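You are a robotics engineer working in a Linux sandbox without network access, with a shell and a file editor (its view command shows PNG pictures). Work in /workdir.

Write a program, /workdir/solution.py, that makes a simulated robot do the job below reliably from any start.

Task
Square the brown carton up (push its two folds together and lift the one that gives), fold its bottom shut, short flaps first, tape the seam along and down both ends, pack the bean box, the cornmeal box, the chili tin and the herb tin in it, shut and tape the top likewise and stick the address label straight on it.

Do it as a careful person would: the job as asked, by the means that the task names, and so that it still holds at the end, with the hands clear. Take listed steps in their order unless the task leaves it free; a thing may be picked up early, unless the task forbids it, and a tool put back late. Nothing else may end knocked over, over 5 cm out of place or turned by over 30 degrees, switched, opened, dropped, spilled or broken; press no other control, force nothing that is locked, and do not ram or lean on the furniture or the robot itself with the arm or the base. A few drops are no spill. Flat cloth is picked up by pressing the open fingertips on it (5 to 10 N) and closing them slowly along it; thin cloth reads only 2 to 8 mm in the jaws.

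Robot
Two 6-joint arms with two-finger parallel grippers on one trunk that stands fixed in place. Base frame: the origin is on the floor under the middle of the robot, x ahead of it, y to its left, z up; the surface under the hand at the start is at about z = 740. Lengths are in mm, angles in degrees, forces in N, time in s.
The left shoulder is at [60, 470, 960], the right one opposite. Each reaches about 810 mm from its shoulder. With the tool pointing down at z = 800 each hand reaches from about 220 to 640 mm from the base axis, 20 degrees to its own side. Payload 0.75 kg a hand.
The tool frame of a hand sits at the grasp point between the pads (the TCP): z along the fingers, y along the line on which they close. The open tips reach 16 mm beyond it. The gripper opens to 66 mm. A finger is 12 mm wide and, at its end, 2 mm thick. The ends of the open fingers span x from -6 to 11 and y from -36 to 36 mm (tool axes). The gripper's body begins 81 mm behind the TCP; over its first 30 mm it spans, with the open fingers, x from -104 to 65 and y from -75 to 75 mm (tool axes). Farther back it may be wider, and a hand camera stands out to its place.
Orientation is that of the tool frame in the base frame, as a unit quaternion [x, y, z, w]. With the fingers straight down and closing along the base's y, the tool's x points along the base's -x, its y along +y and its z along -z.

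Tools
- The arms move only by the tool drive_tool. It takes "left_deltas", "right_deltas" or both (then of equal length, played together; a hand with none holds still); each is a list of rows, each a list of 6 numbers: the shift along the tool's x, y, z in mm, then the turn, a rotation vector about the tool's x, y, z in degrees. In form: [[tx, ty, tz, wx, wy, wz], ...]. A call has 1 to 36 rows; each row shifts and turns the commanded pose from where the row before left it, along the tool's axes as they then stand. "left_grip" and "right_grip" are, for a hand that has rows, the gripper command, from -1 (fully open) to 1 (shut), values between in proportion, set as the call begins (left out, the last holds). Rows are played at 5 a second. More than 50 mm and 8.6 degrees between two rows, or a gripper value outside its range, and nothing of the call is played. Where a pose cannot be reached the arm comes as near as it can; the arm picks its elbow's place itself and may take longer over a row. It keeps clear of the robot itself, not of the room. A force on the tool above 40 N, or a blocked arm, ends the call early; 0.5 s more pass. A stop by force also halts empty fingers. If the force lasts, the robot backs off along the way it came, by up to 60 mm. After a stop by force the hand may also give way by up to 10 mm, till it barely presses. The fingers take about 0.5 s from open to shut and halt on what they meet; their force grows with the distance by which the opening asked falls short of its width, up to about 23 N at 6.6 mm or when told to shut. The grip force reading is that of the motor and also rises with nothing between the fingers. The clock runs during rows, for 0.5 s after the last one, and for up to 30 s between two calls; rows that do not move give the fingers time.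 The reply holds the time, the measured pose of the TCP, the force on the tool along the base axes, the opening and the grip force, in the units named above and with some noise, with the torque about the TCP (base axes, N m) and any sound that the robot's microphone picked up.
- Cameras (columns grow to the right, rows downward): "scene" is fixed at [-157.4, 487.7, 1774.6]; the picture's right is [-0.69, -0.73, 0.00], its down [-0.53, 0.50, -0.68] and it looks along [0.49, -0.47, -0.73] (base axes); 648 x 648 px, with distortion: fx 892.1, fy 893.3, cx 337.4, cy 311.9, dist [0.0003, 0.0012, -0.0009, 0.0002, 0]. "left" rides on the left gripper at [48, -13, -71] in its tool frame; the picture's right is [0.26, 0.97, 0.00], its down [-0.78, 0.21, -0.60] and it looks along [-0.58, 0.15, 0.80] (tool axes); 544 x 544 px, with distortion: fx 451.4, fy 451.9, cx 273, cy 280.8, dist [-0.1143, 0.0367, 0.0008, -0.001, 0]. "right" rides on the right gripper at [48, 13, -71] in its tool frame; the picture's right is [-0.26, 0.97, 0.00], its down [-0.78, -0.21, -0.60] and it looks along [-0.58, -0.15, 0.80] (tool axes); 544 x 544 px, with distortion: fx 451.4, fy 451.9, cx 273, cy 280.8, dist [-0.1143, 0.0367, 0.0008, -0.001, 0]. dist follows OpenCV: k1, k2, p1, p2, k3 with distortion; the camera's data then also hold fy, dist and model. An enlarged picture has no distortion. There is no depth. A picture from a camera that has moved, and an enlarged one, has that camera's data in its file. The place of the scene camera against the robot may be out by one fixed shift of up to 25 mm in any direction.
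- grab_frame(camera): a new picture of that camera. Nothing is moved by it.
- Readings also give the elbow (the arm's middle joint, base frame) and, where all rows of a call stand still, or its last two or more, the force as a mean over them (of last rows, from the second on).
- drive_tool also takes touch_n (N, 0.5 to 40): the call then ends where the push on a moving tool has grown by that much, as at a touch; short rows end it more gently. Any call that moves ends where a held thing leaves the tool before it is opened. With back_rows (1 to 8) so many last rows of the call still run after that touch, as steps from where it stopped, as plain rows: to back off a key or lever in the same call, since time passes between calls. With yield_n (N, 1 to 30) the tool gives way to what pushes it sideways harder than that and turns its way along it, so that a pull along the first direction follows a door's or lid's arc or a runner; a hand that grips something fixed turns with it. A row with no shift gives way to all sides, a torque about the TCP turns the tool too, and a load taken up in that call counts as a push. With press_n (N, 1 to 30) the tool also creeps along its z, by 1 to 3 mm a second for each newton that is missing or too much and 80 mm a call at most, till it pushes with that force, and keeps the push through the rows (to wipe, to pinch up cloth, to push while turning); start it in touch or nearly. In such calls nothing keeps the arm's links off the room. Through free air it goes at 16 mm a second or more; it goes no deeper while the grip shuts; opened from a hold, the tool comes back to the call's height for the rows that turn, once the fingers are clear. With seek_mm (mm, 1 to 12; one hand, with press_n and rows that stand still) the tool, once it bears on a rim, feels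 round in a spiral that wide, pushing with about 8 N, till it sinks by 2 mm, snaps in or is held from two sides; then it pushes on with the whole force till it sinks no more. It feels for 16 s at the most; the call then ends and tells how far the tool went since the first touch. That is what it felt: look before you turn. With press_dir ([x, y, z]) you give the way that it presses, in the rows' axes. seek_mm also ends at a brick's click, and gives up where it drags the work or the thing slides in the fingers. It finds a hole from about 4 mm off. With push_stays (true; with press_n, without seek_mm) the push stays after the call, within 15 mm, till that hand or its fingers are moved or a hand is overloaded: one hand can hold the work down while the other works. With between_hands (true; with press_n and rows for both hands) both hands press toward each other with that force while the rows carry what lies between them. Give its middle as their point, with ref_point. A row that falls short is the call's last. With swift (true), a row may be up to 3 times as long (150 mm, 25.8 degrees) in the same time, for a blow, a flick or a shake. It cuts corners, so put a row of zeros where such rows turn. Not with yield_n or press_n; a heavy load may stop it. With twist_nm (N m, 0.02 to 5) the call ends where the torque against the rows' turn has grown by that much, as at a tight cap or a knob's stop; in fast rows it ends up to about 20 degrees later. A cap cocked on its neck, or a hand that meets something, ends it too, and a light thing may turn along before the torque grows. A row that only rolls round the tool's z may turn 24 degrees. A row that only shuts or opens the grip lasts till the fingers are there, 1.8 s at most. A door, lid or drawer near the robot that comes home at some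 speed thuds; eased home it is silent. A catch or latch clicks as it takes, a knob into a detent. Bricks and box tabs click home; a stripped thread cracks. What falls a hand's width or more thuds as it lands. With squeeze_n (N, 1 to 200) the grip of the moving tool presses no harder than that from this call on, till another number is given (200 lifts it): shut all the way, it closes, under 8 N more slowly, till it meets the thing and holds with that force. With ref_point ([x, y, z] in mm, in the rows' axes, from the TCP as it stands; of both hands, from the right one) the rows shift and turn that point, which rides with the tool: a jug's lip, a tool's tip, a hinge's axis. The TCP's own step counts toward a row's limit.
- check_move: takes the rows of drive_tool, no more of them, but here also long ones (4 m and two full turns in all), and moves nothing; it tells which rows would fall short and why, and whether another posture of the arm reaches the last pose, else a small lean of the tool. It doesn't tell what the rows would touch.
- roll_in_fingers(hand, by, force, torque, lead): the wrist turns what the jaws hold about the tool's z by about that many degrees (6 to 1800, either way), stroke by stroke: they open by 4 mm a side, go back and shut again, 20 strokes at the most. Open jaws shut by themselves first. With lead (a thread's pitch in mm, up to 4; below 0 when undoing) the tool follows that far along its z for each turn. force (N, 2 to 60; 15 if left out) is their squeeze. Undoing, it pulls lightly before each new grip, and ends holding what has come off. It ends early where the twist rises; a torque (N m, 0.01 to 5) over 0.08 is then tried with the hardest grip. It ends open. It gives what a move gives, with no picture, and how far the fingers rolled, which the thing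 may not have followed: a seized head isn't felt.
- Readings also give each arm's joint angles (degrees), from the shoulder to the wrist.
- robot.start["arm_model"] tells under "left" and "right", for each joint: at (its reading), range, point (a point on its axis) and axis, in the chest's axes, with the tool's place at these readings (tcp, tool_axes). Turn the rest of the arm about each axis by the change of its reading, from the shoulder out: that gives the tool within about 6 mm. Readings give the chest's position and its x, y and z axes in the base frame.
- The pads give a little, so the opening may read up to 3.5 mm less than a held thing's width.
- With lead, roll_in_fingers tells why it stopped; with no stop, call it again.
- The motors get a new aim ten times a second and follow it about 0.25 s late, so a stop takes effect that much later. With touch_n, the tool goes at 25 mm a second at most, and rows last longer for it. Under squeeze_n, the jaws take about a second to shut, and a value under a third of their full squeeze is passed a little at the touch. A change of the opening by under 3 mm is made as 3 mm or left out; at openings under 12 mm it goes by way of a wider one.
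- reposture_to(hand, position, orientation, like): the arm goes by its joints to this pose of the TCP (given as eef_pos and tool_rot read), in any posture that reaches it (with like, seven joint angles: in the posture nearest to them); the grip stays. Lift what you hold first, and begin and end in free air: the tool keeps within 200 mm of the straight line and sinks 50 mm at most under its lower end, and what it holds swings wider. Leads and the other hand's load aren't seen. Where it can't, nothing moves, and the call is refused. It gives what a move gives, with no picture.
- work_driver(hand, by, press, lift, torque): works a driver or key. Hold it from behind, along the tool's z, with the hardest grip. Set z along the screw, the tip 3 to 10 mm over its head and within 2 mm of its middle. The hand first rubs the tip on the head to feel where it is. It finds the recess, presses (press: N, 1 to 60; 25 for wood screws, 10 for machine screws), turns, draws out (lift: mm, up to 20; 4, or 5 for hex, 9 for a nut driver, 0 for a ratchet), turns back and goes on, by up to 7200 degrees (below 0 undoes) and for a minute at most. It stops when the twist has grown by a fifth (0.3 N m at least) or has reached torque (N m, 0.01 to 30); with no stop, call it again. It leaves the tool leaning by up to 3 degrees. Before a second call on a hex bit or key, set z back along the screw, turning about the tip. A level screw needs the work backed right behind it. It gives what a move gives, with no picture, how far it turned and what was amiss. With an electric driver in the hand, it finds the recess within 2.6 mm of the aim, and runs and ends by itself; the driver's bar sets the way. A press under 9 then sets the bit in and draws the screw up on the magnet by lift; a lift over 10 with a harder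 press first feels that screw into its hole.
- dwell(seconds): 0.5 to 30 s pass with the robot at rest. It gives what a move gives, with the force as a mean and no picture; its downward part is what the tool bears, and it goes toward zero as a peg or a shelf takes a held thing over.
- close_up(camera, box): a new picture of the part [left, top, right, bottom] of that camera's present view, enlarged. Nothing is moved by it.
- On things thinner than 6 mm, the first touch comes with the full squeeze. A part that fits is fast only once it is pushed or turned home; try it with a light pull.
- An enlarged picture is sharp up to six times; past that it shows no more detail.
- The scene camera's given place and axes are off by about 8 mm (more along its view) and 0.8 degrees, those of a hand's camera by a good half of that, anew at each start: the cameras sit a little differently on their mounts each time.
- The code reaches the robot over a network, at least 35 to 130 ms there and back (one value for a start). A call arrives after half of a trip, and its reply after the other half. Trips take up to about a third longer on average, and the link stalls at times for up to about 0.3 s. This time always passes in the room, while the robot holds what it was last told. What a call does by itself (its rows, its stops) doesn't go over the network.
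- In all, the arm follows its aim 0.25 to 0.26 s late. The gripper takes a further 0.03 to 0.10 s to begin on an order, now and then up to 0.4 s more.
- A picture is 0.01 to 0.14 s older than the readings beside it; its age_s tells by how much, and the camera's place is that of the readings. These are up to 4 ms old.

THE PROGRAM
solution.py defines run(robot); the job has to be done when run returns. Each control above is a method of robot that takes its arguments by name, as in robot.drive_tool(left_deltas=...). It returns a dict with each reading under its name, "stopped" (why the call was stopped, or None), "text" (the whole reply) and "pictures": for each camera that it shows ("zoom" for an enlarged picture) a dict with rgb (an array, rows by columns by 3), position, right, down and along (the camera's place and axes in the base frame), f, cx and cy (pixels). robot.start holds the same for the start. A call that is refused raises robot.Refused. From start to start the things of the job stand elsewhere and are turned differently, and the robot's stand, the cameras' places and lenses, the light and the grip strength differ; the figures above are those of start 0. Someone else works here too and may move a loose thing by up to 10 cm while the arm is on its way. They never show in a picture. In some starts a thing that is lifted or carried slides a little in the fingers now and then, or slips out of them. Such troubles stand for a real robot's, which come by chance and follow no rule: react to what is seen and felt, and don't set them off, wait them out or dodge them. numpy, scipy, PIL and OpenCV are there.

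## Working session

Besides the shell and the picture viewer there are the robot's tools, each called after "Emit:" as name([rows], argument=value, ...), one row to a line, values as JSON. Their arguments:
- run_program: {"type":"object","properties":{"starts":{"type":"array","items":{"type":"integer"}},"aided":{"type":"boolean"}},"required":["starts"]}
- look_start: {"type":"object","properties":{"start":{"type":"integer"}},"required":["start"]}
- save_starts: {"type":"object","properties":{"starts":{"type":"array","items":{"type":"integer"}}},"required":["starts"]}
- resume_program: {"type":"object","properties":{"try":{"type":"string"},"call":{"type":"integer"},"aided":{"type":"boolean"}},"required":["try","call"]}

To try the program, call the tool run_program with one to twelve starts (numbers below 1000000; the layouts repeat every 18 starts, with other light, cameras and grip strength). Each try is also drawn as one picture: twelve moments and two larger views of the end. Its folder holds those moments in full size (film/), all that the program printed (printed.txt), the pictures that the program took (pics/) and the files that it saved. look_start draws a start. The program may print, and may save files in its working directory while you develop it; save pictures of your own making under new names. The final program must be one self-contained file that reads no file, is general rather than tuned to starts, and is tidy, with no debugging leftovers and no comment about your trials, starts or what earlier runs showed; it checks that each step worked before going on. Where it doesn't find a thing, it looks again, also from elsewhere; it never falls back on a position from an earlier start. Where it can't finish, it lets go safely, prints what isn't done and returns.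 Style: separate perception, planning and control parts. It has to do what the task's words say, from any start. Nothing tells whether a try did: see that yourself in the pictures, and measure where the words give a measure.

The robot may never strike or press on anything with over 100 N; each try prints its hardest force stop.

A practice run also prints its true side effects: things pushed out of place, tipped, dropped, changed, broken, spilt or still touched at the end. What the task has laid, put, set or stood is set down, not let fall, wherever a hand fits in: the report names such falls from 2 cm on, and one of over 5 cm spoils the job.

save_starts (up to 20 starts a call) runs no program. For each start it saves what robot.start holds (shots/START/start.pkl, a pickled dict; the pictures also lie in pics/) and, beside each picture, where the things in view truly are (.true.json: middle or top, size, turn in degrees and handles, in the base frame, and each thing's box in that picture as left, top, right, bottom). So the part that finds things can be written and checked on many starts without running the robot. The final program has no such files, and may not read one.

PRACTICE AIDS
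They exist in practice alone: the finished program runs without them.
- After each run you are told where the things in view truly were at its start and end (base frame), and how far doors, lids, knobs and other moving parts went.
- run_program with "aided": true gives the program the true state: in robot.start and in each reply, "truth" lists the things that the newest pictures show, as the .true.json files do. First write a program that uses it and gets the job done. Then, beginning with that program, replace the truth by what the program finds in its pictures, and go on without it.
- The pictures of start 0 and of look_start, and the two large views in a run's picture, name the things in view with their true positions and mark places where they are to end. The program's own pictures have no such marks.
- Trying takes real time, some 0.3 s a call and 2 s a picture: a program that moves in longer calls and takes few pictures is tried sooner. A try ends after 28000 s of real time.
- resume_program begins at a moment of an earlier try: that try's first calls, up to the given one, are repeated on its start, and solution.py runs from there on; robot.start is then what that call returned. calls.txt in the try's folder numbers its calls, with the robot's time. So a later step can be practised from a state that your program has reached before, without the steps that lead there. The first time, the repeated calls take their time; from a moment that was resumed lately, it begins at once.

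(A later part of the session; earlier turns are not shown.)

```bash
cd /workdir; cat parts/55_moves.py parts/60_control.py; cat dev/exp.py dev/h.py dev/data.py
```

```text
# ======================================================================================================================
# Planning: tool poses for each kind of move
# ======================================================================================================================

def tip_at(point, R, offset=(0, 0, 0)):
    """The tool pose that puts the shut fingers' tip, or a point at an offset from it, on a point."""
    return Pose(point - R @ (FINGERTIP + offset), R)


def pressing(pose, force):
    return Push(pose, np.asarray(force, float), pose @ FINGERTIP)


def gazes(hand, target, azimuth, tilt, distance):
    """Tool poses that show a target to the hand's camera from about one direction, each with its cost."""
    for swing, nod, farther, roll in itertools.product((0, -25, 25), (0, -12, 12, 24), (0, -60, 60), range(0, 360, 30)):
        along = lean(rot(Z, azimuth + swing) @ X, tilt + nod)
        camera = Pose(target - along * (distance + farther), axes(along, x=rot(Z, roll) @ X) @ rot(X, -8))
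        yield abs(swing) + 2 * abs(nod) + abs(farther) / 2, camera @ camera_mount(hand).inv()


def fold_stop(spot, corner):
    """The shut left hand with its tip on the table against the left fold; it leans out as the wall rises."""
    R = spot.R @ axes(lean(-Y, np.interp(corner, (40, 85), (27, 42))), x=-X)
    return tip_at(spot @ vec(0, HALF_LENGTH + 2, 1), R)


def right_fold(spot, corner):
    return spot @ vec(0, -HALF_LENGTH - 2 * HALF_WIDTH * cosd(corner), CARD + 2 * HALF_WIDTH * sind(corner))


def fold_hook(spot, corner):
    """The open right hand with its outer finger behind the right fold."""
    hang = np.interp(corner, (12, 45), (0, 6))
    return tip_at(right_fold(spot, corner) - Z * hang, spot.R @ axes(lean(Y, 15), x=-X), (0, -FULL_OPENING / 2, 0))


def top_drag(spot, corner):
    """The open right hand with its inner fingertip on the lying tube's upper wall."""
    R = spot.R @ axes(lean(Y, -4), x=-X)
    return tip_at(right_fold(spot, corner) + spot.R @ vec(0, 63, CARD), R, (0, FULL_OPENING / 2 + 1, 0))


def flap_pinch(tube, angle, rise):
    """The right hand on the lying tube's right short flap, in the carton's frame; angle is its lean from upright."""
    R = axes(-Z * sind(angle) + Y * cosd(angle), y=X)
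    return tip_at(tube.pose.inv() @ (tube.hinge(NEAR) @ vec(0, 0, FLAP - 18)) - Y * rise, R)


def finger_back(point, toward, angle, overhang, roll):
    """The shut hand, leaning toward a level direction, with its lower finger's back on a point short of the tip."""
    R = axes(lean(toward, angle), x=roll * np.cross(toward, Z))
    under = -unit(toward) * cosd(angle) - Z * sind(angle)
    return tip_at(point - under * (FINGER_SLOPE * overhang + 2), R, (0, 0, -overhang))


def flap_pull(carton, side, angle, sense, roll, depth, slant=46):
    """The hand that draws a flap toward itself, inward (sense 1) or outward (-1): over its edge, then on its face."""
    hinge = carton.hinge(side)
    flap = hinge @ Pose(R=rot(Y, -sense * angle))
    if angle <= 62:
        return finger_back(flap @ vec(2 * sense, 0, FLAP) - Z * depth, sense * hinge.x, slant, 25, roll)
    return finger_back(flap @ vec(sense, 0, FLAP - 25) - Z * depth, sense * hinge.x,
                       np.interp(angle, (62, 90, 120), (slant, 30, 5)), 0, roll)


def flap_push(carton, side, angle, along, roll, depth):
    """The hand that pushes a long flap shut from outside, at a place along its edge."""
    edge = carton.hinge(side) @ Pose(R=rot(Y, -angle)) @ vec(2, 0, FLAP) + carton.pose.x * along
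    return finger_back(edge - Z * depth, -carton.hinge(side).x, np.interp(angle, (0, 30, 60, 85), (86, 78, 72, 66)),
                       np.interp(angle, (0, 50, 85), (25, 22, 12)), roll)


def short_flap_hold(carton, height):
    """The open right hand with one fingertip on each short flap."""
    R = carton.pose.R @ axes(lean(X, 22), x=Y)
    return tip_at(carton.pose @ vec(45, -32, height), R, (0, np.sign(R[2, 1]) * (FULL_OPENING / 2 + 1), 0))


def straddle(carton, along, azimuth, angle, height):
    """The open left hand with one fingertip on each long flap."""
    toward = carton.pose.R @ rot(Z, azimuth) @ X
    return tip_at(carton.pose @ vec(along, 0, CARD / 2 + height), axes(lean(toward, angle), x=-toward), (5.5, 0, 0))


def gun_at(carton, along, height, pitch):
    """The gun's frame with its roller on the seam's line and its handle raised by pitch toward the near end."""
    return carton.pose @ Pose((along, 0, height), axes(-Y, x=X * cosd(pitch) - Z * sind(pitch)))


def wall_clamp(frame, hand, gap, roll):
    """The shut hand with its tip on a long wall, near the hinges that face the table; roll turns it about itself."""
    out = SIDE[hand] * Y
    R = frame.R @ axes(-out * cosd(12) - Z * sind(12), x=X * sind(roll) - Z * cosd(roll))
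    return tip_at(frame @ (out * (HALF_WIDTH + CARD + gap)), R)


def label_pinch(frame, along, height):
    """The left hand on the label's free end, closing across its faces; frame lies amid the label."""
    return tip_at(frame @ vec(along, 0, height), frame.R @ rot(Y, 36) @ rot(Z, -15) @ axes(X, y=Z))
# ======================================================================================================================
# Control
# ======================================================================================================================

Push = namedtuple("Push", "pose force point")
Load = namedtuple("Load", "balls weight centre")


class Stopped(Trouble):
    """The robot ended a move early."""


class Arm:
    """One arm: its calibration, where it is meant to be, and the command that gets its soft joints there."""

    GIVE = vec(0.77, 0.29, 0.29, 0.85, 0.45, 1.0)
    SAG = vec(0, 0.135, 0.16, 0.85, 0.55, 1.0)
    FRICTION = vec(0.2, 0.43, 0.44, 0.22, 0.1, 0.3)

    def __init__(self, hand):
        self.hand = hand
        self.nominal, self.chain = Chain(hand), Chain(hand)
        self.offsets, self.mount = np.zeros(6), Pose()
        self.q = self.command = self.load = None
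        self.opening = FULL_OPENING
        self.strain, self.lead, self.trim = np.zeros((3, 6))
        self.adrift = True

    @property
    def aim(self):
        return self.chain.pose(self.q)

    def tool_balls(self, opening=None):
        balls = gripper_balls(self.hand, self.opening if opening is None else opening)
        return balls if self.load is None else np.r_[balls, self.load.balls]

    def waypoint(self, goal, before):
        """Joint angles and the strain beyond them for a Pose, a Push or a posture."""
        if isinstance(goal, np.ndarray):
            return np.r_[goal, np.zeros(6)]
        q = self.chain.solve(goal.pose if isinstance(goal, Push) else goal, np.sign(before[4]))
        if slack(q) < -3:
            raise Trouble(f"a pose is out of the {self.hand} arm's reach")
        strain = self.GIVE * self.chain.torques(q, goal.force, goal.point) if isinstance(goal, Push) else np.zeros(6)
        return np.r_[q, strain]

    def between(self, first, last, straight, count):
        """Waypoints after the first up to the last, along a straight line of the tool or of the joints."""
        shares = np.arange(1, count + 1) / count
        points = first + shares[:, None] * (last - first)
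        if straight:
            start, end = self.chain.pose(first[:6]), self.chain.pose(last[:6])
            points[:, :6] = [self.waypoint(start.blend(end, share), first)[:6] for share in shares]
        return points

    def setting(self, q):
        """The joint command that holds a true posture against the weight of the arm and of its load."""
        sag = self.SAG * self.chain.own_weight(q)
        if self.load is not None:
            sag += self.GIVE * self.chain.torques(q, -self.load.weight * Z, self.chain.pose(q) @ self.load.centre)
        return q - self.offsets - sag + self.trim

    def order(self, point):
        """Takes a waypoint on as the aim; gives the pose to command, with a lead against the joints' friction."""
        self.lead = np.clip(self.lead + 4 * (point[:6] - self.q), -self.FRICTION, self.FRICTION)
        self.q, self.strain = point[:6], point[6:]
        return self.nominal.pose(self.setting(self.q) + self.strain + self.lead)

    def row_to(self, command):
        step = self.command.inv() @ command
        self.command = command
        return np.r_[step.p, rotvec(step.R)].tolist()


class Hands:
    """Moves both arms in calibrated coordinates and keeps the newest readings."""

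    ROWS, ROW_SHIFT, ROW_TURN = 36, 48.0, 8.3

    def __init__(self, robot):
        self.robot, self.reply = robot, robot.start
        self.arms = {hand: Arm(hand) for hand in HANDS}
        self.sounds = ""
        for hand in HANDS:
            self.adopt(hand)

    def joints_read(self, hand):
        return np.delete(vec(*self.reply[hand + "_joint angles"]), 2)

    def joints(self, hand):
        return self.joints_read(hand) + self.arms[hand].offsets

    def pose(self, hand):
        return self.arms[hand].chain.pose(self.joints(hand))

    def force(self, hand):
        return vec(*self.reply[hand + "_ft_force"])

    def opening(self, hand):
        return self.reply[hand + "_opening"]

    def call(self, tool, **arguments):
        try:
            self.reply = getattr(self.robot, tool)(**arguments)
        except self.robot.Refused as refusal:
            raise Trouble(f"{tool} was refused: {refusal}") from refusal
        self.sounds += str(self.reply.get("heard") or "") + " "
        return self.reply

    def adopt(self, hand):
        """Goes on from where the arm is read to be, when its command is not known."""
        arm = self.arms[hand]
        arm.q, arm.command, arm.adrift = self.joints(hand), arm.nominal.pose(self.joints_read(hand)), True
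        arm.strain, arm.lead, arm.trim = np.zeros((3, 6))

    def anchor(self, hand, q=None):
        """Goes by the joints to a posture in free air, which also makes the command known again."""
        arm = self.arms[hand]
        q = arm.q if q is None else q
        setting = arm.setting(q)
        command = arm.nominal.pose(setting)
        self.call("reposture_to", hand=hand, position=command.p.tolist(), like=np.insert(setting, 2, 0).tolist(),
                  orientation=Rotation.from_matrix(command.R).as_quat().tolist())
        arm.q, arm.command, arm.adrift = q, command, False
        arm.strain, arm.lead = np.zeros((2, 6))

    def move(self, goals, step=30.0, turn=6.0, hold=0, opening=None, **options):
        """Takes each named hand through its goals, both in step: straight to a Pose or Push, by joints to a posture.

        A row goes no farther than step and turn; hold adds still rows; opening gives hands a new opening at the start.
        """
        goals = {hand: way if isinstance(way, list) else [way] for hand, way in goals.items()}
        tracks = {hand: [np.r_[self.arms[hand].q, self.arms[hand].strain]] for hand in goals}
        for leg in range(max(map(len, goals.values()))):
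            legs, count = {}, 1
            for hand, way in goals.items():
                arm, goal, first = self.arms[hand], way[min(leg, len(way) - 1)], tracks[hand][-1]
                legs[hand] = first, arm.waypoint(goal, first), not isinstance(goal, np.ndarray)
                probe = np.r_[[first], arm.between(*legs[hand], 4)]
                poses = [arm.chain.pose(point[:6] + point[6:]) for point in probe]
                shift, angle = 4 * np.max([a.gap(b) for a, b in zip(poses, poses[1:])], 0)
                swing = 4 * np.abs(np.diff(probe[:, :6], axis=0)).max()
                count = max(count, int(np.ceil(max(shift / step, angle / turn, swing / 12) - 0.01)))
            for hand in goals:
                tracks[hand] += list(self.arms[hand].between(*legs[hand], count))
        for hand, track in tracks.items():
            if np.abs(np.diff(np.array(track)[:, :6], axis=0)).max() > 60:
                raise Trouble(f"the {hand} wrist would have to turn over on the way")
        self.play({hand: track[1:] + track[-1:] * hold for hand, track in tracks.items()}, opening or {}, options)

    def play(self, tracks, opening, options):
        rows = {hand: [] for hand in tracks}
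        for points in zip(*tracks.values()):
            orders = {hand: self.arms[hand].order(point) for hand, point in zip(tracks, points)}
            sizes = [vec(*self.arms[hand].command.gap(order)) / (self.ROW_SHIFT, self.ROW_TURN)
                     for hand, order in orders.items()]
            for parts in range(int(np.max(sizes)) + 1, 0, -1):
                for hand, order in orders.items():
                    rows[hand].append(self.arms[hand].row_to(self.arms[hand].command.blend(order, 1 / parts)))
        for hand, width in opening.items():
            self.arms[hand].opening = width
            options[hand + "_grip"] = 1 - 2 * width / FULL_OPENING
        for start in range(0, len(next(iter(rows.values()))), self.ROWS):
            reply = self.call("drive_tool", **{hand + "_deltas": rows[hand][start:start + self.ROWS] for hand in rows},
                              **options)
            why = reply["stopped"] or next((key for key in reply if "out of reach" in key), None)
            if why:
                for hand in tracks:
                    self.adopt(hand)
                raise Stopped(why)

    def grip(self, hand, width, **options):
        """Opens or shuts a hand where it is; gives the opening reached."""
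        arm = self.arms[hand]
        self.play({hand: [np.r_[arm.q, arm.strain]] * 4}, {hand: width}, options)
        return self.opening(hand)

    def settle(self, *hands):
        """Takes out what the joints fall short by in free air."""
        for _ in range(2):
            errors = {hand: self.joints(hand) - self.arms[hand].q for hand in hands}
            if all(self.pose(hand).gap(self.arms[hand].aim)[0] < 1.2 for hand in hands):
                return
            for hand, error in errors.items():
                arm, off = self.arms[hand], np.abs(error) > 0.08
                arm.trim = np.clip(arm.trim - 0.8 * error * off, -1, 1)
                arm.lead = np.where(off, -np.sign(error) * arm.FRICTION, arm.lead)
            self.move({hand: self.arms[hand].q for hand in hands}, hold=1)
from h import *
FROM=('067_start11',0)
UNKNOWN=[Box(O,(150,-1200,0),(1200,1200,835)),FIXTURES[1],Box(Pose((570,0,740),rot(Y,12)),(0,-900,0),(300,900,340))]
PARK=vec(-10,-20,120,0,60,0)
S={'left':[(-6, 32, 86, 66, 98, 57), (45, 45, 30, 27, 69, 43), (21, 38, 63, 47, 76, 130), (31, -26, 157, 131, 28, 24), (28, 40, 31, 4, 116, -94), (93, 36, 74, -66, 94, -107), (74, 50, 55, -91, 48, -119), (91, -2, 123, -70, 53, -147), (78, 62, 38, -75, 84, -18), (54, 24, 105, 165, 15, -103)],
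'right':[(27, 47, 65, 67, 76, 55), (39, 46, 30, 28, 103, 19), (75, 54, 48, -52, 101, 59), (76, 7, 148, -91, 80, 23), (66, 58, 43, -76, 107, -62), (74, 15, 128, -100, 54, -158), (87, 48, 47, -57, 79, -160), (-30, 10, 127, 66, 63, -116), (-17, 19, 125, 79, 72, -83), (17, -25, 136, 86, 20, 47)]}
OVER={'left':[(330,230),(480,130),(340,40),(480,-40)],'right':[(400,-130),(400,-330),(400,-520)]}
def run(robot):
    P=Proxy(robot); P.quiet=True; H=Hands(P); P.hands=H
    def go(h,q): H.move({h:Space(H.arms[h],UNKNOWN,H.arms[OTHER[h]]).route(q)},step=40,turn=7.5)
    for h in HANDS: H.anchor(h)
    go('right',PARK)
    for h in HANDS:
        a=H.arms[h]; sp=Space(a,UNKNOWN,H.arms[OTHER[h]]); Q=[]
        for x,y in OVER[h]:
            c=[Pose(vec(x,y,750)-lean(rot(Z,az)@X,t)*380,axes(lean(rot(Z,az)@X,t),y=rot(Z,r)@X)@rot(X,-12))@camera_mount(h).inv() for t in(0,12,24) for az in(-SIDE[h]*45,) for r in range(0,360,30)]
            T=next(T for T in c if sp.rate([T])>20); Q.append(a.chain.solve(T))
        log(h,np.array(Q).round())
        for q in Q+S[h]: go(h,vec(*q)); P.grab_frame(camera=h)
        go(h,PARK)
    log(H.reply['time'])
"""dev harness: logging proxy, checkpoints, scene peeks"""
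import pickle, os, sys, time, traceback
from sol import *
import sol, dv
np.set_printoptions(precision=1,suppress=True,linewidth=220)
log=dv.log
CAL11={'left':([-.44,-.64,.27,1.09,-.04,-.37],[3.6,.3,-9.4,-.29,.27,.17]),'right':([.62,-.01,-.62,-1.81,.6,-1.71],[-.4,.06,-1.04,-.41,-.11,-.24])}
class Proxy:
    dry=False
    def __init__(s,robot,calls=0):
        s.r=robot; s.calls=calls; s.start=robot.start; s.Refused=robot.Refused; s.truth={}; s.hands=None; s.quiet=False; s.n=0; s.scene=None; s.tag=''; s.fresh={}; s.note(robot.start)
        with open('replies.pkl','ab') as fh: pickle.dump((calls,{a:b for a,b in robot.start.items() if a not in('pictures','text')}),fh)
    def note(s,r):
        if r.get('pictures'): s.fresh={t['name']:t for t in r.get('truth') or []}; s.truth.update(s.fresh)
    def __getattr__(s,name):
        if name.startswith('__'): raise AttributeError(name)
        def f(**k):
            r=getattr(s.r,name)(**k); s.calls+=1; s.note(r); H=s.hands
            with open('replies.pkl','ab') as fh: pickle.dump((s.calls,{a:b for a,b in r.items() if a not in('pictures','text')}),fh)
            if name in('drive_tool',) and H and not s.quiet:
                H.reply=r
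                for h in HANDS:
                    if h+'_deltas' in k:
                        m=H.pose(h); a=H.arms[h].aim
                        log(f"#{s.calls} {h[0]}",m.p.round().astype(int),'e',m.p-a.p,'F',H.force(h).round().astype(int),'op',r[h+'_opening'],'q',H.joints(h).astype(int),r.get('heard') or '')
            if r.get('stopped'): log('  STOP',s.calls,r['stopped'][:160])
            for x in r:
                if 'out of reach' in x: log('  OOR',s.calls,str(r[x])[:160])
            for c,p in (r.get('pictures') or {}).items():
                s.n+=1; nm=f'v{s.n:03d}_{s.tag or k.get("camera")}'; s.tag=''
                cv2.imwrite(nm+'.jpg',p['rgb'][:,:,::-1],[1,92])
                if k.get('camera')!='scene' and H:
                    pickle.dump(dict(pic=p,truth=r.get('truth'),r={a:b for a,b in H.reply.items() if a not in('pictures','truth','text')},cam=k.get('camera'),cal={h:(a.offsets,a.mount,a.chain.shoulder) for h,a in H.arms.items()}),open(nm+'.pkl','wb'))
            return r
        return f
    def peek(s,c,rad=250,tag='s'):
        v=s.scene; u=v.project(c); w=min(324,rad*v.K[0,0]/np.linalg.norm(c-v.pose.p)); u=np.clip(u,w,648-w); s.tag=tag
        s.close_up(camera='scene',box=[int(b) for b in(u[0]-w,u[1]-w,u[0]+w,u[1]+w)])
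    def carton(s):
        t=s.truth.get('brown carton',{})
        log('   carton',t.get('centre'),t.get('yaw'),t.get('tilt'),'in',s.truth.get('brown carton inside',{}).get('top'),' '.join(f"{''.join(w[0] for w in k[13:].replace('back','k').split()[:2])}={v['now']:.0f}" for k,v in sorted(s.truth.items()) if 'now' in v))
    def show(s,*names):
        for k,t in s.fresh.items():
            if any(n in k for n in names): log('   ',k,t.get('centre'),t.get('yaw'),t.get('tilt'),t.get('foot_top_z'))
def rig(robot,resume=None):
    """bench for start 11 with its known calibration"""
    P=Proxy(robot,resume[1] if resume else 0); P.scene=dv.View(pickle.load(open('/workdir/shots/11/start.pkl','rb'))['pictures']['scene'])
    H=Hands(P); P.hands=H
    for h,a in H.arms.items():
        a.offsets=vec(*CAL11[h][0]); a.mount=nudge(vec(*CAL11[h][1])); a.chain.shoulder=a.chain.shoulder-Z*3; H.adopt(h); a.opening=H.opening(h)
    return P,H
O=Pose()
ROOM=[Box(O,(200,-900,600),(900,900,740)),Box(O,(-400,-700,0),(190,700,830)),Box(Pose((590,-220,740),rot(Y,25)),(0,-240,0),(100,240,330))]
def travel(H,h,T,blocks,**k):
    a=H.arms[h]; q=a.chain.solve(T) if isinstance(T,Pose) else T
    if slack(q)<0: raise Trouble(f'unreachable {h} {T.p} {q}')
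    if a.adrift: H.anchor(h)
    H.move({h:Space(a,ROOM+blocks,H.arms[OTHER[h]]).route(q)},step=38,turn=7,**k)
"""load saved views of a run"""
from sol import *
import pickle,glob
np.set_printoptions(precision=2,suppress=True,linewidth=200)
def load(run,pat='v*.pkl'):
    V=[]
    for f in sorted(glob.glob(f'/workdir/runs/{run}/{pat}')):
        d=pickle.load(open(f,'rb')); h=d['cam']; r=d['r']
        v=View(d['pic'],h,np.delete(vec(*r[h+'_joint angles']),2),r[h+'_opening']); v.truth={t['name']:t for t in d['truth'] or []}; v.cal=d['cal']; v.name=f.split('/')[-1][:-4]; v.r=r; V.append(v)
    return V
def truth(V):
    T={}
    for v in V: T.update(v.truth)
    return T
def survey(s):
    """calibrated survey views of run 072"""
    V=load(f'072_start{s}'); cal,pts,cnt=pickle.load(open(f'/tmp/cal{s}.pkl','rb'))
    dz=np.median(pts[abs(pts[:,2]-781)<9,2])-780; pts=pts-Z*dz
    for h in HANDS:
        cast=np.median([np.median(v.chroma()[v.open>0],0) for v in V if v.hand==h],0)
        for v in V:
            if v.hand==h: v.cast=cast; v.place(Chain(h).pose(v.joints+cal[h][0]).moved(-Z*dz),cal[h][1])
    return V,truth(V),pts,dz
```

```bash
cd /workdir; cat dev/dry.py dev/lay.py dev/t_find.py dev/t_cal.py; ./py dev/lay.py
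```

```text
"""kinematic dry run of dev/exp.py: dry.py RUN (takes the joints from that run's last reply or call)"""
import sys,os,pickle,re
os.makedirs('/tmp/dry',exist_ok=True); os.chdir('/tmp/dry'); open('log.txt','w').close()
from h import *
import exp
class Fake:
    class Refused(Exception): pass
    def __init__(s,run,call):
        f=f'/workdir/runs/{run}/replies.pkl'; s.ch={h:Chain(h) for h in HANDS}; s.op={h:66. for h in HANDS}; s.truth=[]
        if os.path.exists(f):
            R={}
            with open(f,'rb') as fh:
                while True:
                    try: n,r=pickle.load(fh); R[n]=r
                    except EOFError: break
            r=R[max(n for n in R if n<=call and 'left_joint angles' in R[n])]; s.q={h:np.delete(vec(*r[h+'_joint angles']),2) for h in HANDS}; s.op={h:r[h+'_opening'] for h in HANDS}
            s.truth=list({t['name']:t for n in R if n<=call for t in R[n].get('truth') or []}.values())
        else: s.q=pickle.loads(pickle.load(open(f'/workdir/runs/{run}/hist.pkl','rb'))[call])[3]
        s.cmd={h:s.ch[h].pose(s.q[h]) for h in HANDS}; s.start=s.reply()
    def reply(s):
        r={'stopped':None,'time':0}
        for h in HANDS: r.update({h+'_joint angles':np.insert(s.q[h]+Arm.SAG*s.ch[h].own_weight(s.q[h]),2,0),h+'_ft_force':[0,0,0],h+'_moment':[0,0,0],h+'_opening':s.op[h]})
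        return r
    def drive_tool(s,**k):
        for h in HANDS:
            for row in k.get(h+'_deltas',[]):
                s.cmd[h]=s.cmd[h]@nudge(vec(*row)); q=s.ch[h].solve(s.cmd[h])
                if q is None: log('DRY: command out of reach',h,s.cmd[h].p)
                else: s.q[h]=q
            if h+'_grip' in k: s.op[h]=33*(1-k[h+'_grip'])
        return s.reply()
    def reposture_to(s,hand,like,**k): s.q[hand]=np.delete(vec(*like),2); s.cmd[hand]=s.ch[hand].pose(s.q[hand]); return s.reply()
    def dwell(s,**k): return s.reply()
    def grab_frame(s,**k): return {'stopped':None}
    close_up=grab_frame
Proxy.dry=True
try: exp.run(Fake(*exp.FROM)); print('dry ok')
except Exception as e: print(''.join(traceback.format_exc().splitlines(True)[-9:]))
print(os.popen('tail -%s log.txt'%(sys.argv[1] if sys.argv[1:] else 4)).read())
import json,glob,pickle
from dv import *
for s in range(18):
    T={}
    for f in glob.glob(f'shots/{s}/pics/*.true.json'):
        d=json.load(open(f)); d=d if isinstance(d,list) else d.get('things',d)
        for t in d: T[t['name']]=t
    st=pickle.load(open(f'shots/{s}/start.pkl','rb'))
    def p(n,y=True):
        t=T.get(n)
        if not t: return '   ?   '
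        c=t.get('centre') or t.get('top'); return f"({c[0]:.0f},{c[1]:.0f}"+(f",{t.get('yaw',0):.0f})" if y else ')')
    c=T.get('brown carton',dict(centre=[0,0,0],yaw=0)); F=level(*c['centre'],c['yaw'])
    print(s,'car',p('brown carton'),'L',(F@[-110,0,0])[:2].round(),'R',(F@[260,0,0])[:2].round(),'bean',p('bean box'),'corn',p('cornmeal box'),'ch',p('chili tin',0),'he',p('herb tin',0),'gun',p('red tape gun'),'feed',p('label feeder'),'leaf',p('leaflet'),'cam',np.round(st['pictures']['scene']['position']))
from data import *
import sys,time
for s in sys.argv[1:]:
    V,T,pts,dz=survey(s); print('start',s)
    def rep(n,S,F,per,t): 
        print(f'  {n:13s}',*(('NONE',) if S is None else ((F.inv()@S.p)[:2].round(1),round(wrap(S.yaw-F.yaw,per),1) if per else '')),round(find.score,2),round(time.time()-t,1),'s')
    for n,k in GOODS.items():
        t=time.time(); S=find(V,k,level(450,50,TABLE),270); rep(n,S,level(*T[n]['centre'],T[n]['yaw']),k.period,t)
    t=time.time(); n='address label'; S=find(V,LABEL,level(500,120,TABLE),220); rep(n,S,level(*T[n]['centre'],T[n]['yaw']+90),360,t)
    t=time.time(); n='red tape gun'; S=find(V,GUN,level(540,-580,TABLE),220,60); rep(n,S,level(*T[n]['centre'],T[n]['yaw'])@Pose((141.5,-50.5,0)),360,t)
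    t=time.time(); n='brown carton'; F=level(*T[n]['centre'],T[n]['yaw']+90); S=find(V,FLAT,level(400,-160,TABLE),250); rep(n,S,F,360,t)
    t=time.time(); x,e,a=fit_outline(V,'brown',lambda x:[b.corners() for b in Carton.lying(level(*x[:4]),2).blocks()],[*S.p,S.yaw],[10,10,2,3],(9,6,4,3)); print('   fit',F.inv()@x[:3],wrap(x[3]-F.yaw).round(2),e,round(a,2),round(time.time()-t,1))
    B=find_leaflet(pts); print('   leaflet',B.corners()[:4].round().tolist(),T.get('leaflet',{}).get('centre'),T.get('leaflet',{}).get('yaw'))
from data import *
import sys,time
for s in sys.argv[1:]:
    V=load(f'072_start{s}'); t=time.time(); cal,pts,cnt=calibrate(V); print(s,round(time.time()-t,1),'s',len(pts),cnt)
    for h in HANDS: print('  ',h,cal[h][0],cal[h][1].p,rotvec(cal[h][1].R))
    T=truth(V)
    def top(n,dx,dy,z):
        t=T[n]; L=level(*t['centre'],t['yaw']).inv()@pts; k=(abs(L[:,0])<dx)&(abs(L[:,1])<dy)&(abs(pts[k0:=slice(None),2]-z)<8); return f"{n[:5]} {k.sum()} {np.median(pts[k,2])-z:.1f}"
    print('  ',top('address label',36,55,815),top('bean box',50,24,780),top('cornmeal box',50,24,780),top('chili tin',20,20,780),top('herb tin',20,20,780))
    pickle.dump((cal,pts,cnt),open(f'/tmp/cal{s}.pkl','wb'))
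0 car (422,-158,-90) L [422. -48.] R [ 422. -418.] bean (332,28,0) corn (467,28,0) ch (307,113) he (442,145) gun    ?    feed (578,142,-90) leaf    ?    cam [-157.  488. 1775.]
1 car (365,-216,-77) L [ 340. -109.] R [ 423. -469.] bean (518,16,-5) corn (254,-4,1) ch (287,136) he (430,96) gun    ?    feed (561,145,-88) leaf    ?    cam [-159.  438. 1819.]
2 car (372,-157,-90) L [372. -47.] R [ 372. -417.] bean (282,28,0) corn (417,28,0) ch (256,201) he (346,165) gun    ?    feed (528,143,-90) leaf    ?    cam [ 268. -762. 1431.]
3 car (365,-110,-66) L [320. -10.] R [ 471. -348.] bean (329,82,-11) corn (521,149,30) ch (279,164) he (402,196) gun    ?    feed    ?    leaf    ?    cam [ 258. -630. 1567.]
4 car    ?    L [-110.    0.] R [260.   0.] bean (255,-3,-8) corn (392,-54,1) ch (574,-107) he (253,78) gun    ?    feed (583,98,-95) leaf    ?    cam [ 231. -862. 1424.]
5 car (422,-258,-90) L [ 422. -148.] R [ 422. -518.] bean (341,-88,34) corn (589,-109,-98) ch (325,66) he (412,49) gun    ?    feed (578,42,-90) leaf    ?    cam [  67.  252. 1531.]
6 car (348,-165,-91) L [350. -55.] R [ 343. -425.] bean (293,29,0) corn (432,4,0) ch (451,149) he (284,175) gun    ?    feed    ?    leaf    ?    cam [ 288. -669. 1507.]
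7 car (436,-179,-114) L [481. -79.] R [ 330. -417.] bean (323,-5,1) corn (574,22,-19) ch (454,194) he (465,45) gun    ?    feed    ?    leaf    ?    cam [  95. -780. 1405.]
8 car (358,-148,-72) L [324. -43.] R [ 438. -395.] bean (332,81,31) corn (551,53,-38) ch (286,200) he (469,187) gun    ?    feed (599,202,-89) leaf    ?    cam [ 248. -730. 1375.]
9 car (389,-235,-118) L [ 441. -138.] R [ 267. -465.] bean (282,-37,-14) corn (427,-15,56) ch (262,57) he (442,104) gun    ?    feed    ?    leaf    ?    cam [ 164. -789. 1462.]
10 car (372,-158,-90) L [372. -48.] R [ 372. -418.] bean (279,132,-108) corn (417,28,0) ch (519,-1) he (386,141) gun    ?    feed (528,142,-90) leaf    ?    cam [  -7.  240. 1593.]
11 car (372,-107,-90) L [372.   3.] R [ 372. -367.] bean (430,91,-176) corn (554,62,-156) ch (297,93) he (383,175) gun    ?    feed (528,193,-90) leaf    ?    cam [ -98.  409. 1378.]
12 car    ?    L [-110.    0.] R [260.   0.] bean (263,51,-32) corn (425,3,179) ch (257,-51) he (534,-2) gun    ?    feed (432,129,-74) leaf    ?    cam [   8. -769. 1406.]
13 car (372,-58,-90) L [372.  52.] R [ 372. -318.] bean (282,128,0) corn (417,128,0) ch (257,213) he (383,266) gun    ?    feed    ?    leaf    ?    cam [-545. -960. 1836.]
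14 car    ?    L [-110.    0.] R [260.   0.] bean (282,-72,0) corn (417,-72,0) ch (369,49) he (274,86) gun    ?    feed (528,42,-90) leaf (731,-322,-90) cam [  36. -833. 1396.]
15 car (342,-76,-80) L [323.  32.] R [ 387. -332.] bean (298,265,177) corn (434,122,-8) ch (402,212) he (252,125) gun    ?    feed    ?    leaf    ?    cam [-464. -733. 2124.]
16 car (422,-208,-90) L [422. -98.] R [ 422. -468.] bean (332,-22,0) corn (482,-36,-82) ch (333,154) he (457,143) gun    ?    feed (578,92,-90) leaf    ?    cam [ 275. -647. 1589.]
17 car (416,-167,-104) L [443. -60.] R [ 353. -419.] bean (264,9,3) corn (405,50,-48) ch (236,88) he (397,164) gun    ?    feed    ?    leaf    ?    cam [ 254. -646. 1583.]
```

```bash
cd /workdir; ls runs | tr '\n' ' '; for r in 056 064 065 070 071; do echo "=== $r"; cat runs/${r}_start11/exp_used.txt; done
```

```text
002_start11 003_start11 004_start11 005_start4 006_start11 007_start11 008_start11 009_start11 010_start11 011_start11 012_start11 013_start11 014_start11 015_start11 016_start11 017_start11 018_start11 019_start11 020_start11 021_start11 022_start11 023_start11 024_start11 025_start11 026_start11 027_start11 028_start11 029_start11 030_start11 031_start11 032_start11 033_start11 034_start11 035_start11 036_start11 037_start11 038_start11 039_start11 040_start11 041_start11 042_start11 043_start11 044_start11 045_start11 046_start11 047_start11 048_start11 049_start11 050_start11 051_start11 052_start11 053_start11 054_start11 055_start11 056_start11 057_start11 058_start11 059_start11 060_start11 061_start11 062_start11 063_start11 064_start11 065_start11 066_start11 067_start11 067_start23 067_start4 068_start11 069_start11 070_start11 071_start11 072_start11 072_start12 072_start13 072_start5 072_start7 072_start9 === 056
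from steps import *
def run(robot):
    g=Rig(robot,('045_start11',164)); c=vec(390,-110,930)
    C=g.mem['C']; H=g.mem['H']; d=-C.R[:,0]
    def G(x,y,z,t,w,f):
        P=gunpose(C@vec(x,y,z),rot(Z,w)@d,t)
        return loaded('right',P@H,[(4.4*Z,P@vec(-120,45,0)),(C.R@vec(f[0],0,f[1]),P.p)],g.qa['right'])
    def roll(*P):
        for p in P:
            g.quiet=True; g.go(right=G(*p),step=5,ang=3,hold=1); g.peek(c,230); log(p,g.r.get('heard'),'F',g.force('right'),g.r['right_moment'],'roller',C.inv()@(g.pose('right')@H.inv()).p); roller_true(g)
    g.go(left=loaded('left',straddle(C,-65,0,y=0),[(C.R@vec(3,0,-22),C@vec(-65,0,0))],g.qa['left']),step=5)
    roll((130,-4,-52,90,0,(0,0)),(123,-4,-52,90,0,(-4,0)),(123,-4,-52,90,0,(-7,0)),(123,-4,-30,90,0,(-7,0)),(123,-4,0,90,0,(-7,0)),(123,-4,20,90,0,(0,0)),(110,-4,22,88,0,(0,0)),(106,-4,19,86,0,(0,-7)),(20,-5,17,72,0,(0,-7)))
    g.quiet=False
    L=g.aim['left']; g.go(left=[g.pose('left').moved(Z*35),g.pose('left').moved(vec(30,130,60))])
    roll((-50,-7,13,50,2,(0,-7)),(-104,-8,8,30,4,(0,-7)))
    g.quiet=False
    g.go(left=[straddle(C,20,50,az=-60),straddle(C,20,10,az=-60)]); g.go(left=loaded('left',straddle(C,20,0,az=-60),[(C.R@vec(-3,0,-22),C@vec(20,0,0))],g.qa['left']),step=5)
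    roll((-120,-7,12,20,4,(0,0)),(-124,-7,-6,18,4,(0,0)),(-115,-7,-8,18,4,(7,0)),(-115,-7,-30,18,4,(7,0)),(-115,-7,-52,18,4,(7,0)),(-150,-7,-40,30,4,(0,0)),(-170,-50,40,45,4,(0,0)))
=== 064
from steps import *
def run(robot):
    g=Rig(robot,('058_start11',217)); c=vec(390,-110,880)
    C=level(385,-107,916.5,9)
    def ang(r=330): g.peek(c,r); g.carton()
    def both(K,gap,r,t=12): return dict(left=side2(K,1,gap,t,r,0,-88).moved(Z*8-X*8),right=side2(K,-1,gap,t,r,0,-88).moved(Z*8-X*5))
    g.swing(**both(C.moved(Z*130),60,90),grip={'left':1,'right':1})
    g.go(**both(C,20,90)); g.go(**both(C,-8,90),step=5,hold=2); ang()
    P={h:[] for h in HANDS}
    g.go(**both(C.moved(Z*60),-8,90),step=15); ang()
    for i in range(0,31):
        a=6*i; up=np.interp(a,[0,30,150,180],[60,110,110,60])
        for h,T in both(C.moved(Z*up),-8,90+a).items(): P[h].append(T)
    for k in range(0,31,8):
        g.go(**{h:P[h][k:k+8] for h in HANDS},ang=7); ang()
    g.go(**both(C.moved(-Z*4),-8,270),step=6,hold=2); ang()
    g.go(**both(C,30,270),step=10); ang()
=== 065
from steps import *
def run(robot):
    g=Rig(robot,('064_start11',236)); c=vec(390,-100,850)
    C=g.mem['C']=level(382.5,-99,843,-1)
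    def ang(r=260): g.peek(c,r); g.carton()
    def both(a,dz): return {h:pull_at(C@vec(0,s*76.5,0),s*C.R[:,1],a,dz,side=s) for h,s in(('left',1),('right',-1))}
    log([ik(h,T) for h,T in both(0,0).items()])
    g.go(**{h:g.aim[h].ahead(-30).moved(Z*130) for h in HANDS})
    g.swing(**both(0,50)); g.go(**both(0,15)); ang()
    a0=0
    for a in(15,35,60,90,110,130):
        B=[both(x,-3) for x in np.arange(a0,a+1,5)]; a0=a
        g.go(**{h:[b[h] for b in B] for h in HANDS},hold=2); ang()
    B=[both(x,10) for x in np.arange(a0,29,-10)]
    g.go(**{h:[b[h] for b in B]+[B[-1][h].moved(Z*50)] for h in HANDS}); ang()
=== 070
from h import *
FROM=('058_start11',217)
def run(robot):
    P,H=rig(robot,FROM); C=level(385,-107,918.5,9); L=level(502,193,815,0)
    B=[Box(C,(-112,-78,-178),(112,78,0)),Box(L,(-34,-60,-75),(86,60,0)),Box(O,(270,30,740),(610,200,780))]
    def hold(F,x,z,t=36,az=-15): 
        R=F.R@rot(Y,t)@rot(Z,az)@axes(X,y=Z); return Pose(F@vec(x,0,z)-R@FINGERTIP,R)
    def see(): P.peek(C@vec(0,37,10),130); P.show('address')
    travel(H,'right',Pose(C@vec(60,-150,90),axes(lean(Y,35),x=-Y)),B,opening={'right':0})
    travel(H,'left',hold(L,-75,8),B,opening={'left':16})
    H.move({'left':[hold(L,-65,0),hold(L,-44,0)]},step=6); P.grab_frame(camera='left'); H.grip('left',0); P.grab_frame(camera='left')
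    H.move({'left':[hold(L,-44,15),hold(L,-75,60),hold(L,-85,110),hold(L,-85,200)]},step=12); P.peek(L.p+Z*150,200); P.show('address')
    D=C@Pose((0,37,0))
    H.move({'left':hold(D,-17,110)})
    for x,z in((-17,80),(-17,66),(-27,45),(-38,22),(-43,6)):
        H.move({'left':hold(D,x,z)},step=5); see()
    def dab(x,y,z): R=C.R@axes(lean(vec(-.3,1,0),25),x=-Y); return Pose(C@vec(x,y,z)-R@FINGERTIP,R)
    log(Space(H.arms['right'],ROOM,H.arms['left']).rate([dab(30,37,0)]))
    H.move({'right':[dab(30,20,40),dab(30,37,10)]}); H.move({'right':Push(dab(30,37,0),-6*Z,C@vec(30,37,0))},step=4,hold=2); see()
    H.grip('left',10); see()
    H.move({'left':hold(D,-70,12)},step=5); see()
    H.move({'left':hold(D,-110,70).moved(Y*100)}); see()
    H.move({'right':[Push(dab(x,37,0),-6*Z,C@vec(x,37,0)) for x in(0,-48)]},step=8,hold=2); see()
    H.move({'right':[dab(-48,37,30),dab(-48,-100,80)]}); see(); P.grab_frame(camera='right'); log(P.calls)
=== 071
from h import *
FROM=('039_start11',96)
def back(p,f,t,u=0,side=1):
    f=unit(f); Rm=axes(lean(f,t),x=side*np.cross(f,Z)); dn=-f*cosd(t)-Z*sind(t)
    return Pose(p-Rm@vec(2.5,0,16-u)-dn*(.293*u+(2 if u else 0)),Rm)
def long_at(K,side,a,x,cam,dz=0):
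    F=K.hinge(side)@Pose((0,x,0),rot(Y,-a))
    return back(F@vec(2,0,76)+Z*dz,-K.hinge(side).x,np.interp(a,[0,40,80],[85,65,55]),np.interp(a,[0,50,80],[25,25,15]),cam)
def holder(K,end,t,s,y,cam,depth=2):
    Rm=K.pose.R@rot(X,s)@axes(lean(-end*X,t),x=cam*Y)
    up=np.sign(Rm[2,1]); return Pose(K.pose@vec(-end*45,y,-depth)-Rm@vec(2.5,up*34,16),Rm)
def run(robot):
    P,H=rig(robot,FROM); K=Carton.standing(level(402,-106,740,9),90,(79,0,79,0),0)
    B=[Box(K.pose,(-113,-78,-178),(113,78,76)),Box(O,(270,30,740),(610,250,815))]
    def see(): P.peek(K.pose.p,200); P.carton()
    see()
    H.move({'right':H.arms['right'].aim.moved(Z*20)},opening={'right':66})
    travel(H,'right',holder(K,-1,22,0,-32,1,-110),B); travel(H,'left',long_at(K,LEFT,0,-40,1,25),B,opening={'left':0})
    H.move({'right':holder(K,-1,22,0,-32,1,-30)}); see()
    H.move({'right':holder(K,-1,22,0,-32,1,6)},step=6,hold=1); see()
    H.move({'left':long_at(K,LEFT,0,-40,1,0)},step=8)
    for a0,a1 in((0,15),(15,35)):
        H.move({'left':[long_at(K,LEFT,a,-40,1,-6) for a in np.linspace(a0,a1,5)]},hold=1); see()
    H.move({'right':[holder(K,-1,22,0,-32,1,-40),holder(K,-1,22,0,-35,1,-110),holder(K,-1,22,0,-130,1,-120)]}); see()
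    H.move({'left':[long_at(K,LEFT,a,-40,1,-3) for a in np.linspace(35,88,10)]},hold=8); see()
    H.move({'left':[long_at(K,LEFT,a,-40,1,5) for a in (70,55,40)]+[long_at(K,LEFT,40,-40,1,50),long_at(K,LEFT,40,-40,1,80).moved(Y*100)]}); see()
    travel(H,'right',long_at(K,RIGHT,0,0,-1,25),B,opening={'right':0}); H.move({'right':long_at(K,RIGHT,0,0,-1,0)},step=8)
    for a0,a1 in((0,20),(20,45),(45,88)):
        H.move({'right':[long_at(K,RIGHT,a,0,-1,-6 if a<50 else -3) for a in np.linspace(a0,a1,6)]},hold=1); see()
    H.move({'right':[long_at(K,RIGHT,a,0,-1,5) for a in (70,55,40)]+[long_at(K,RIGHT,40,0,-1,50),long_at(K,RIGHT,40,0,-1,80).moved(-Y*100)]}); see()
```

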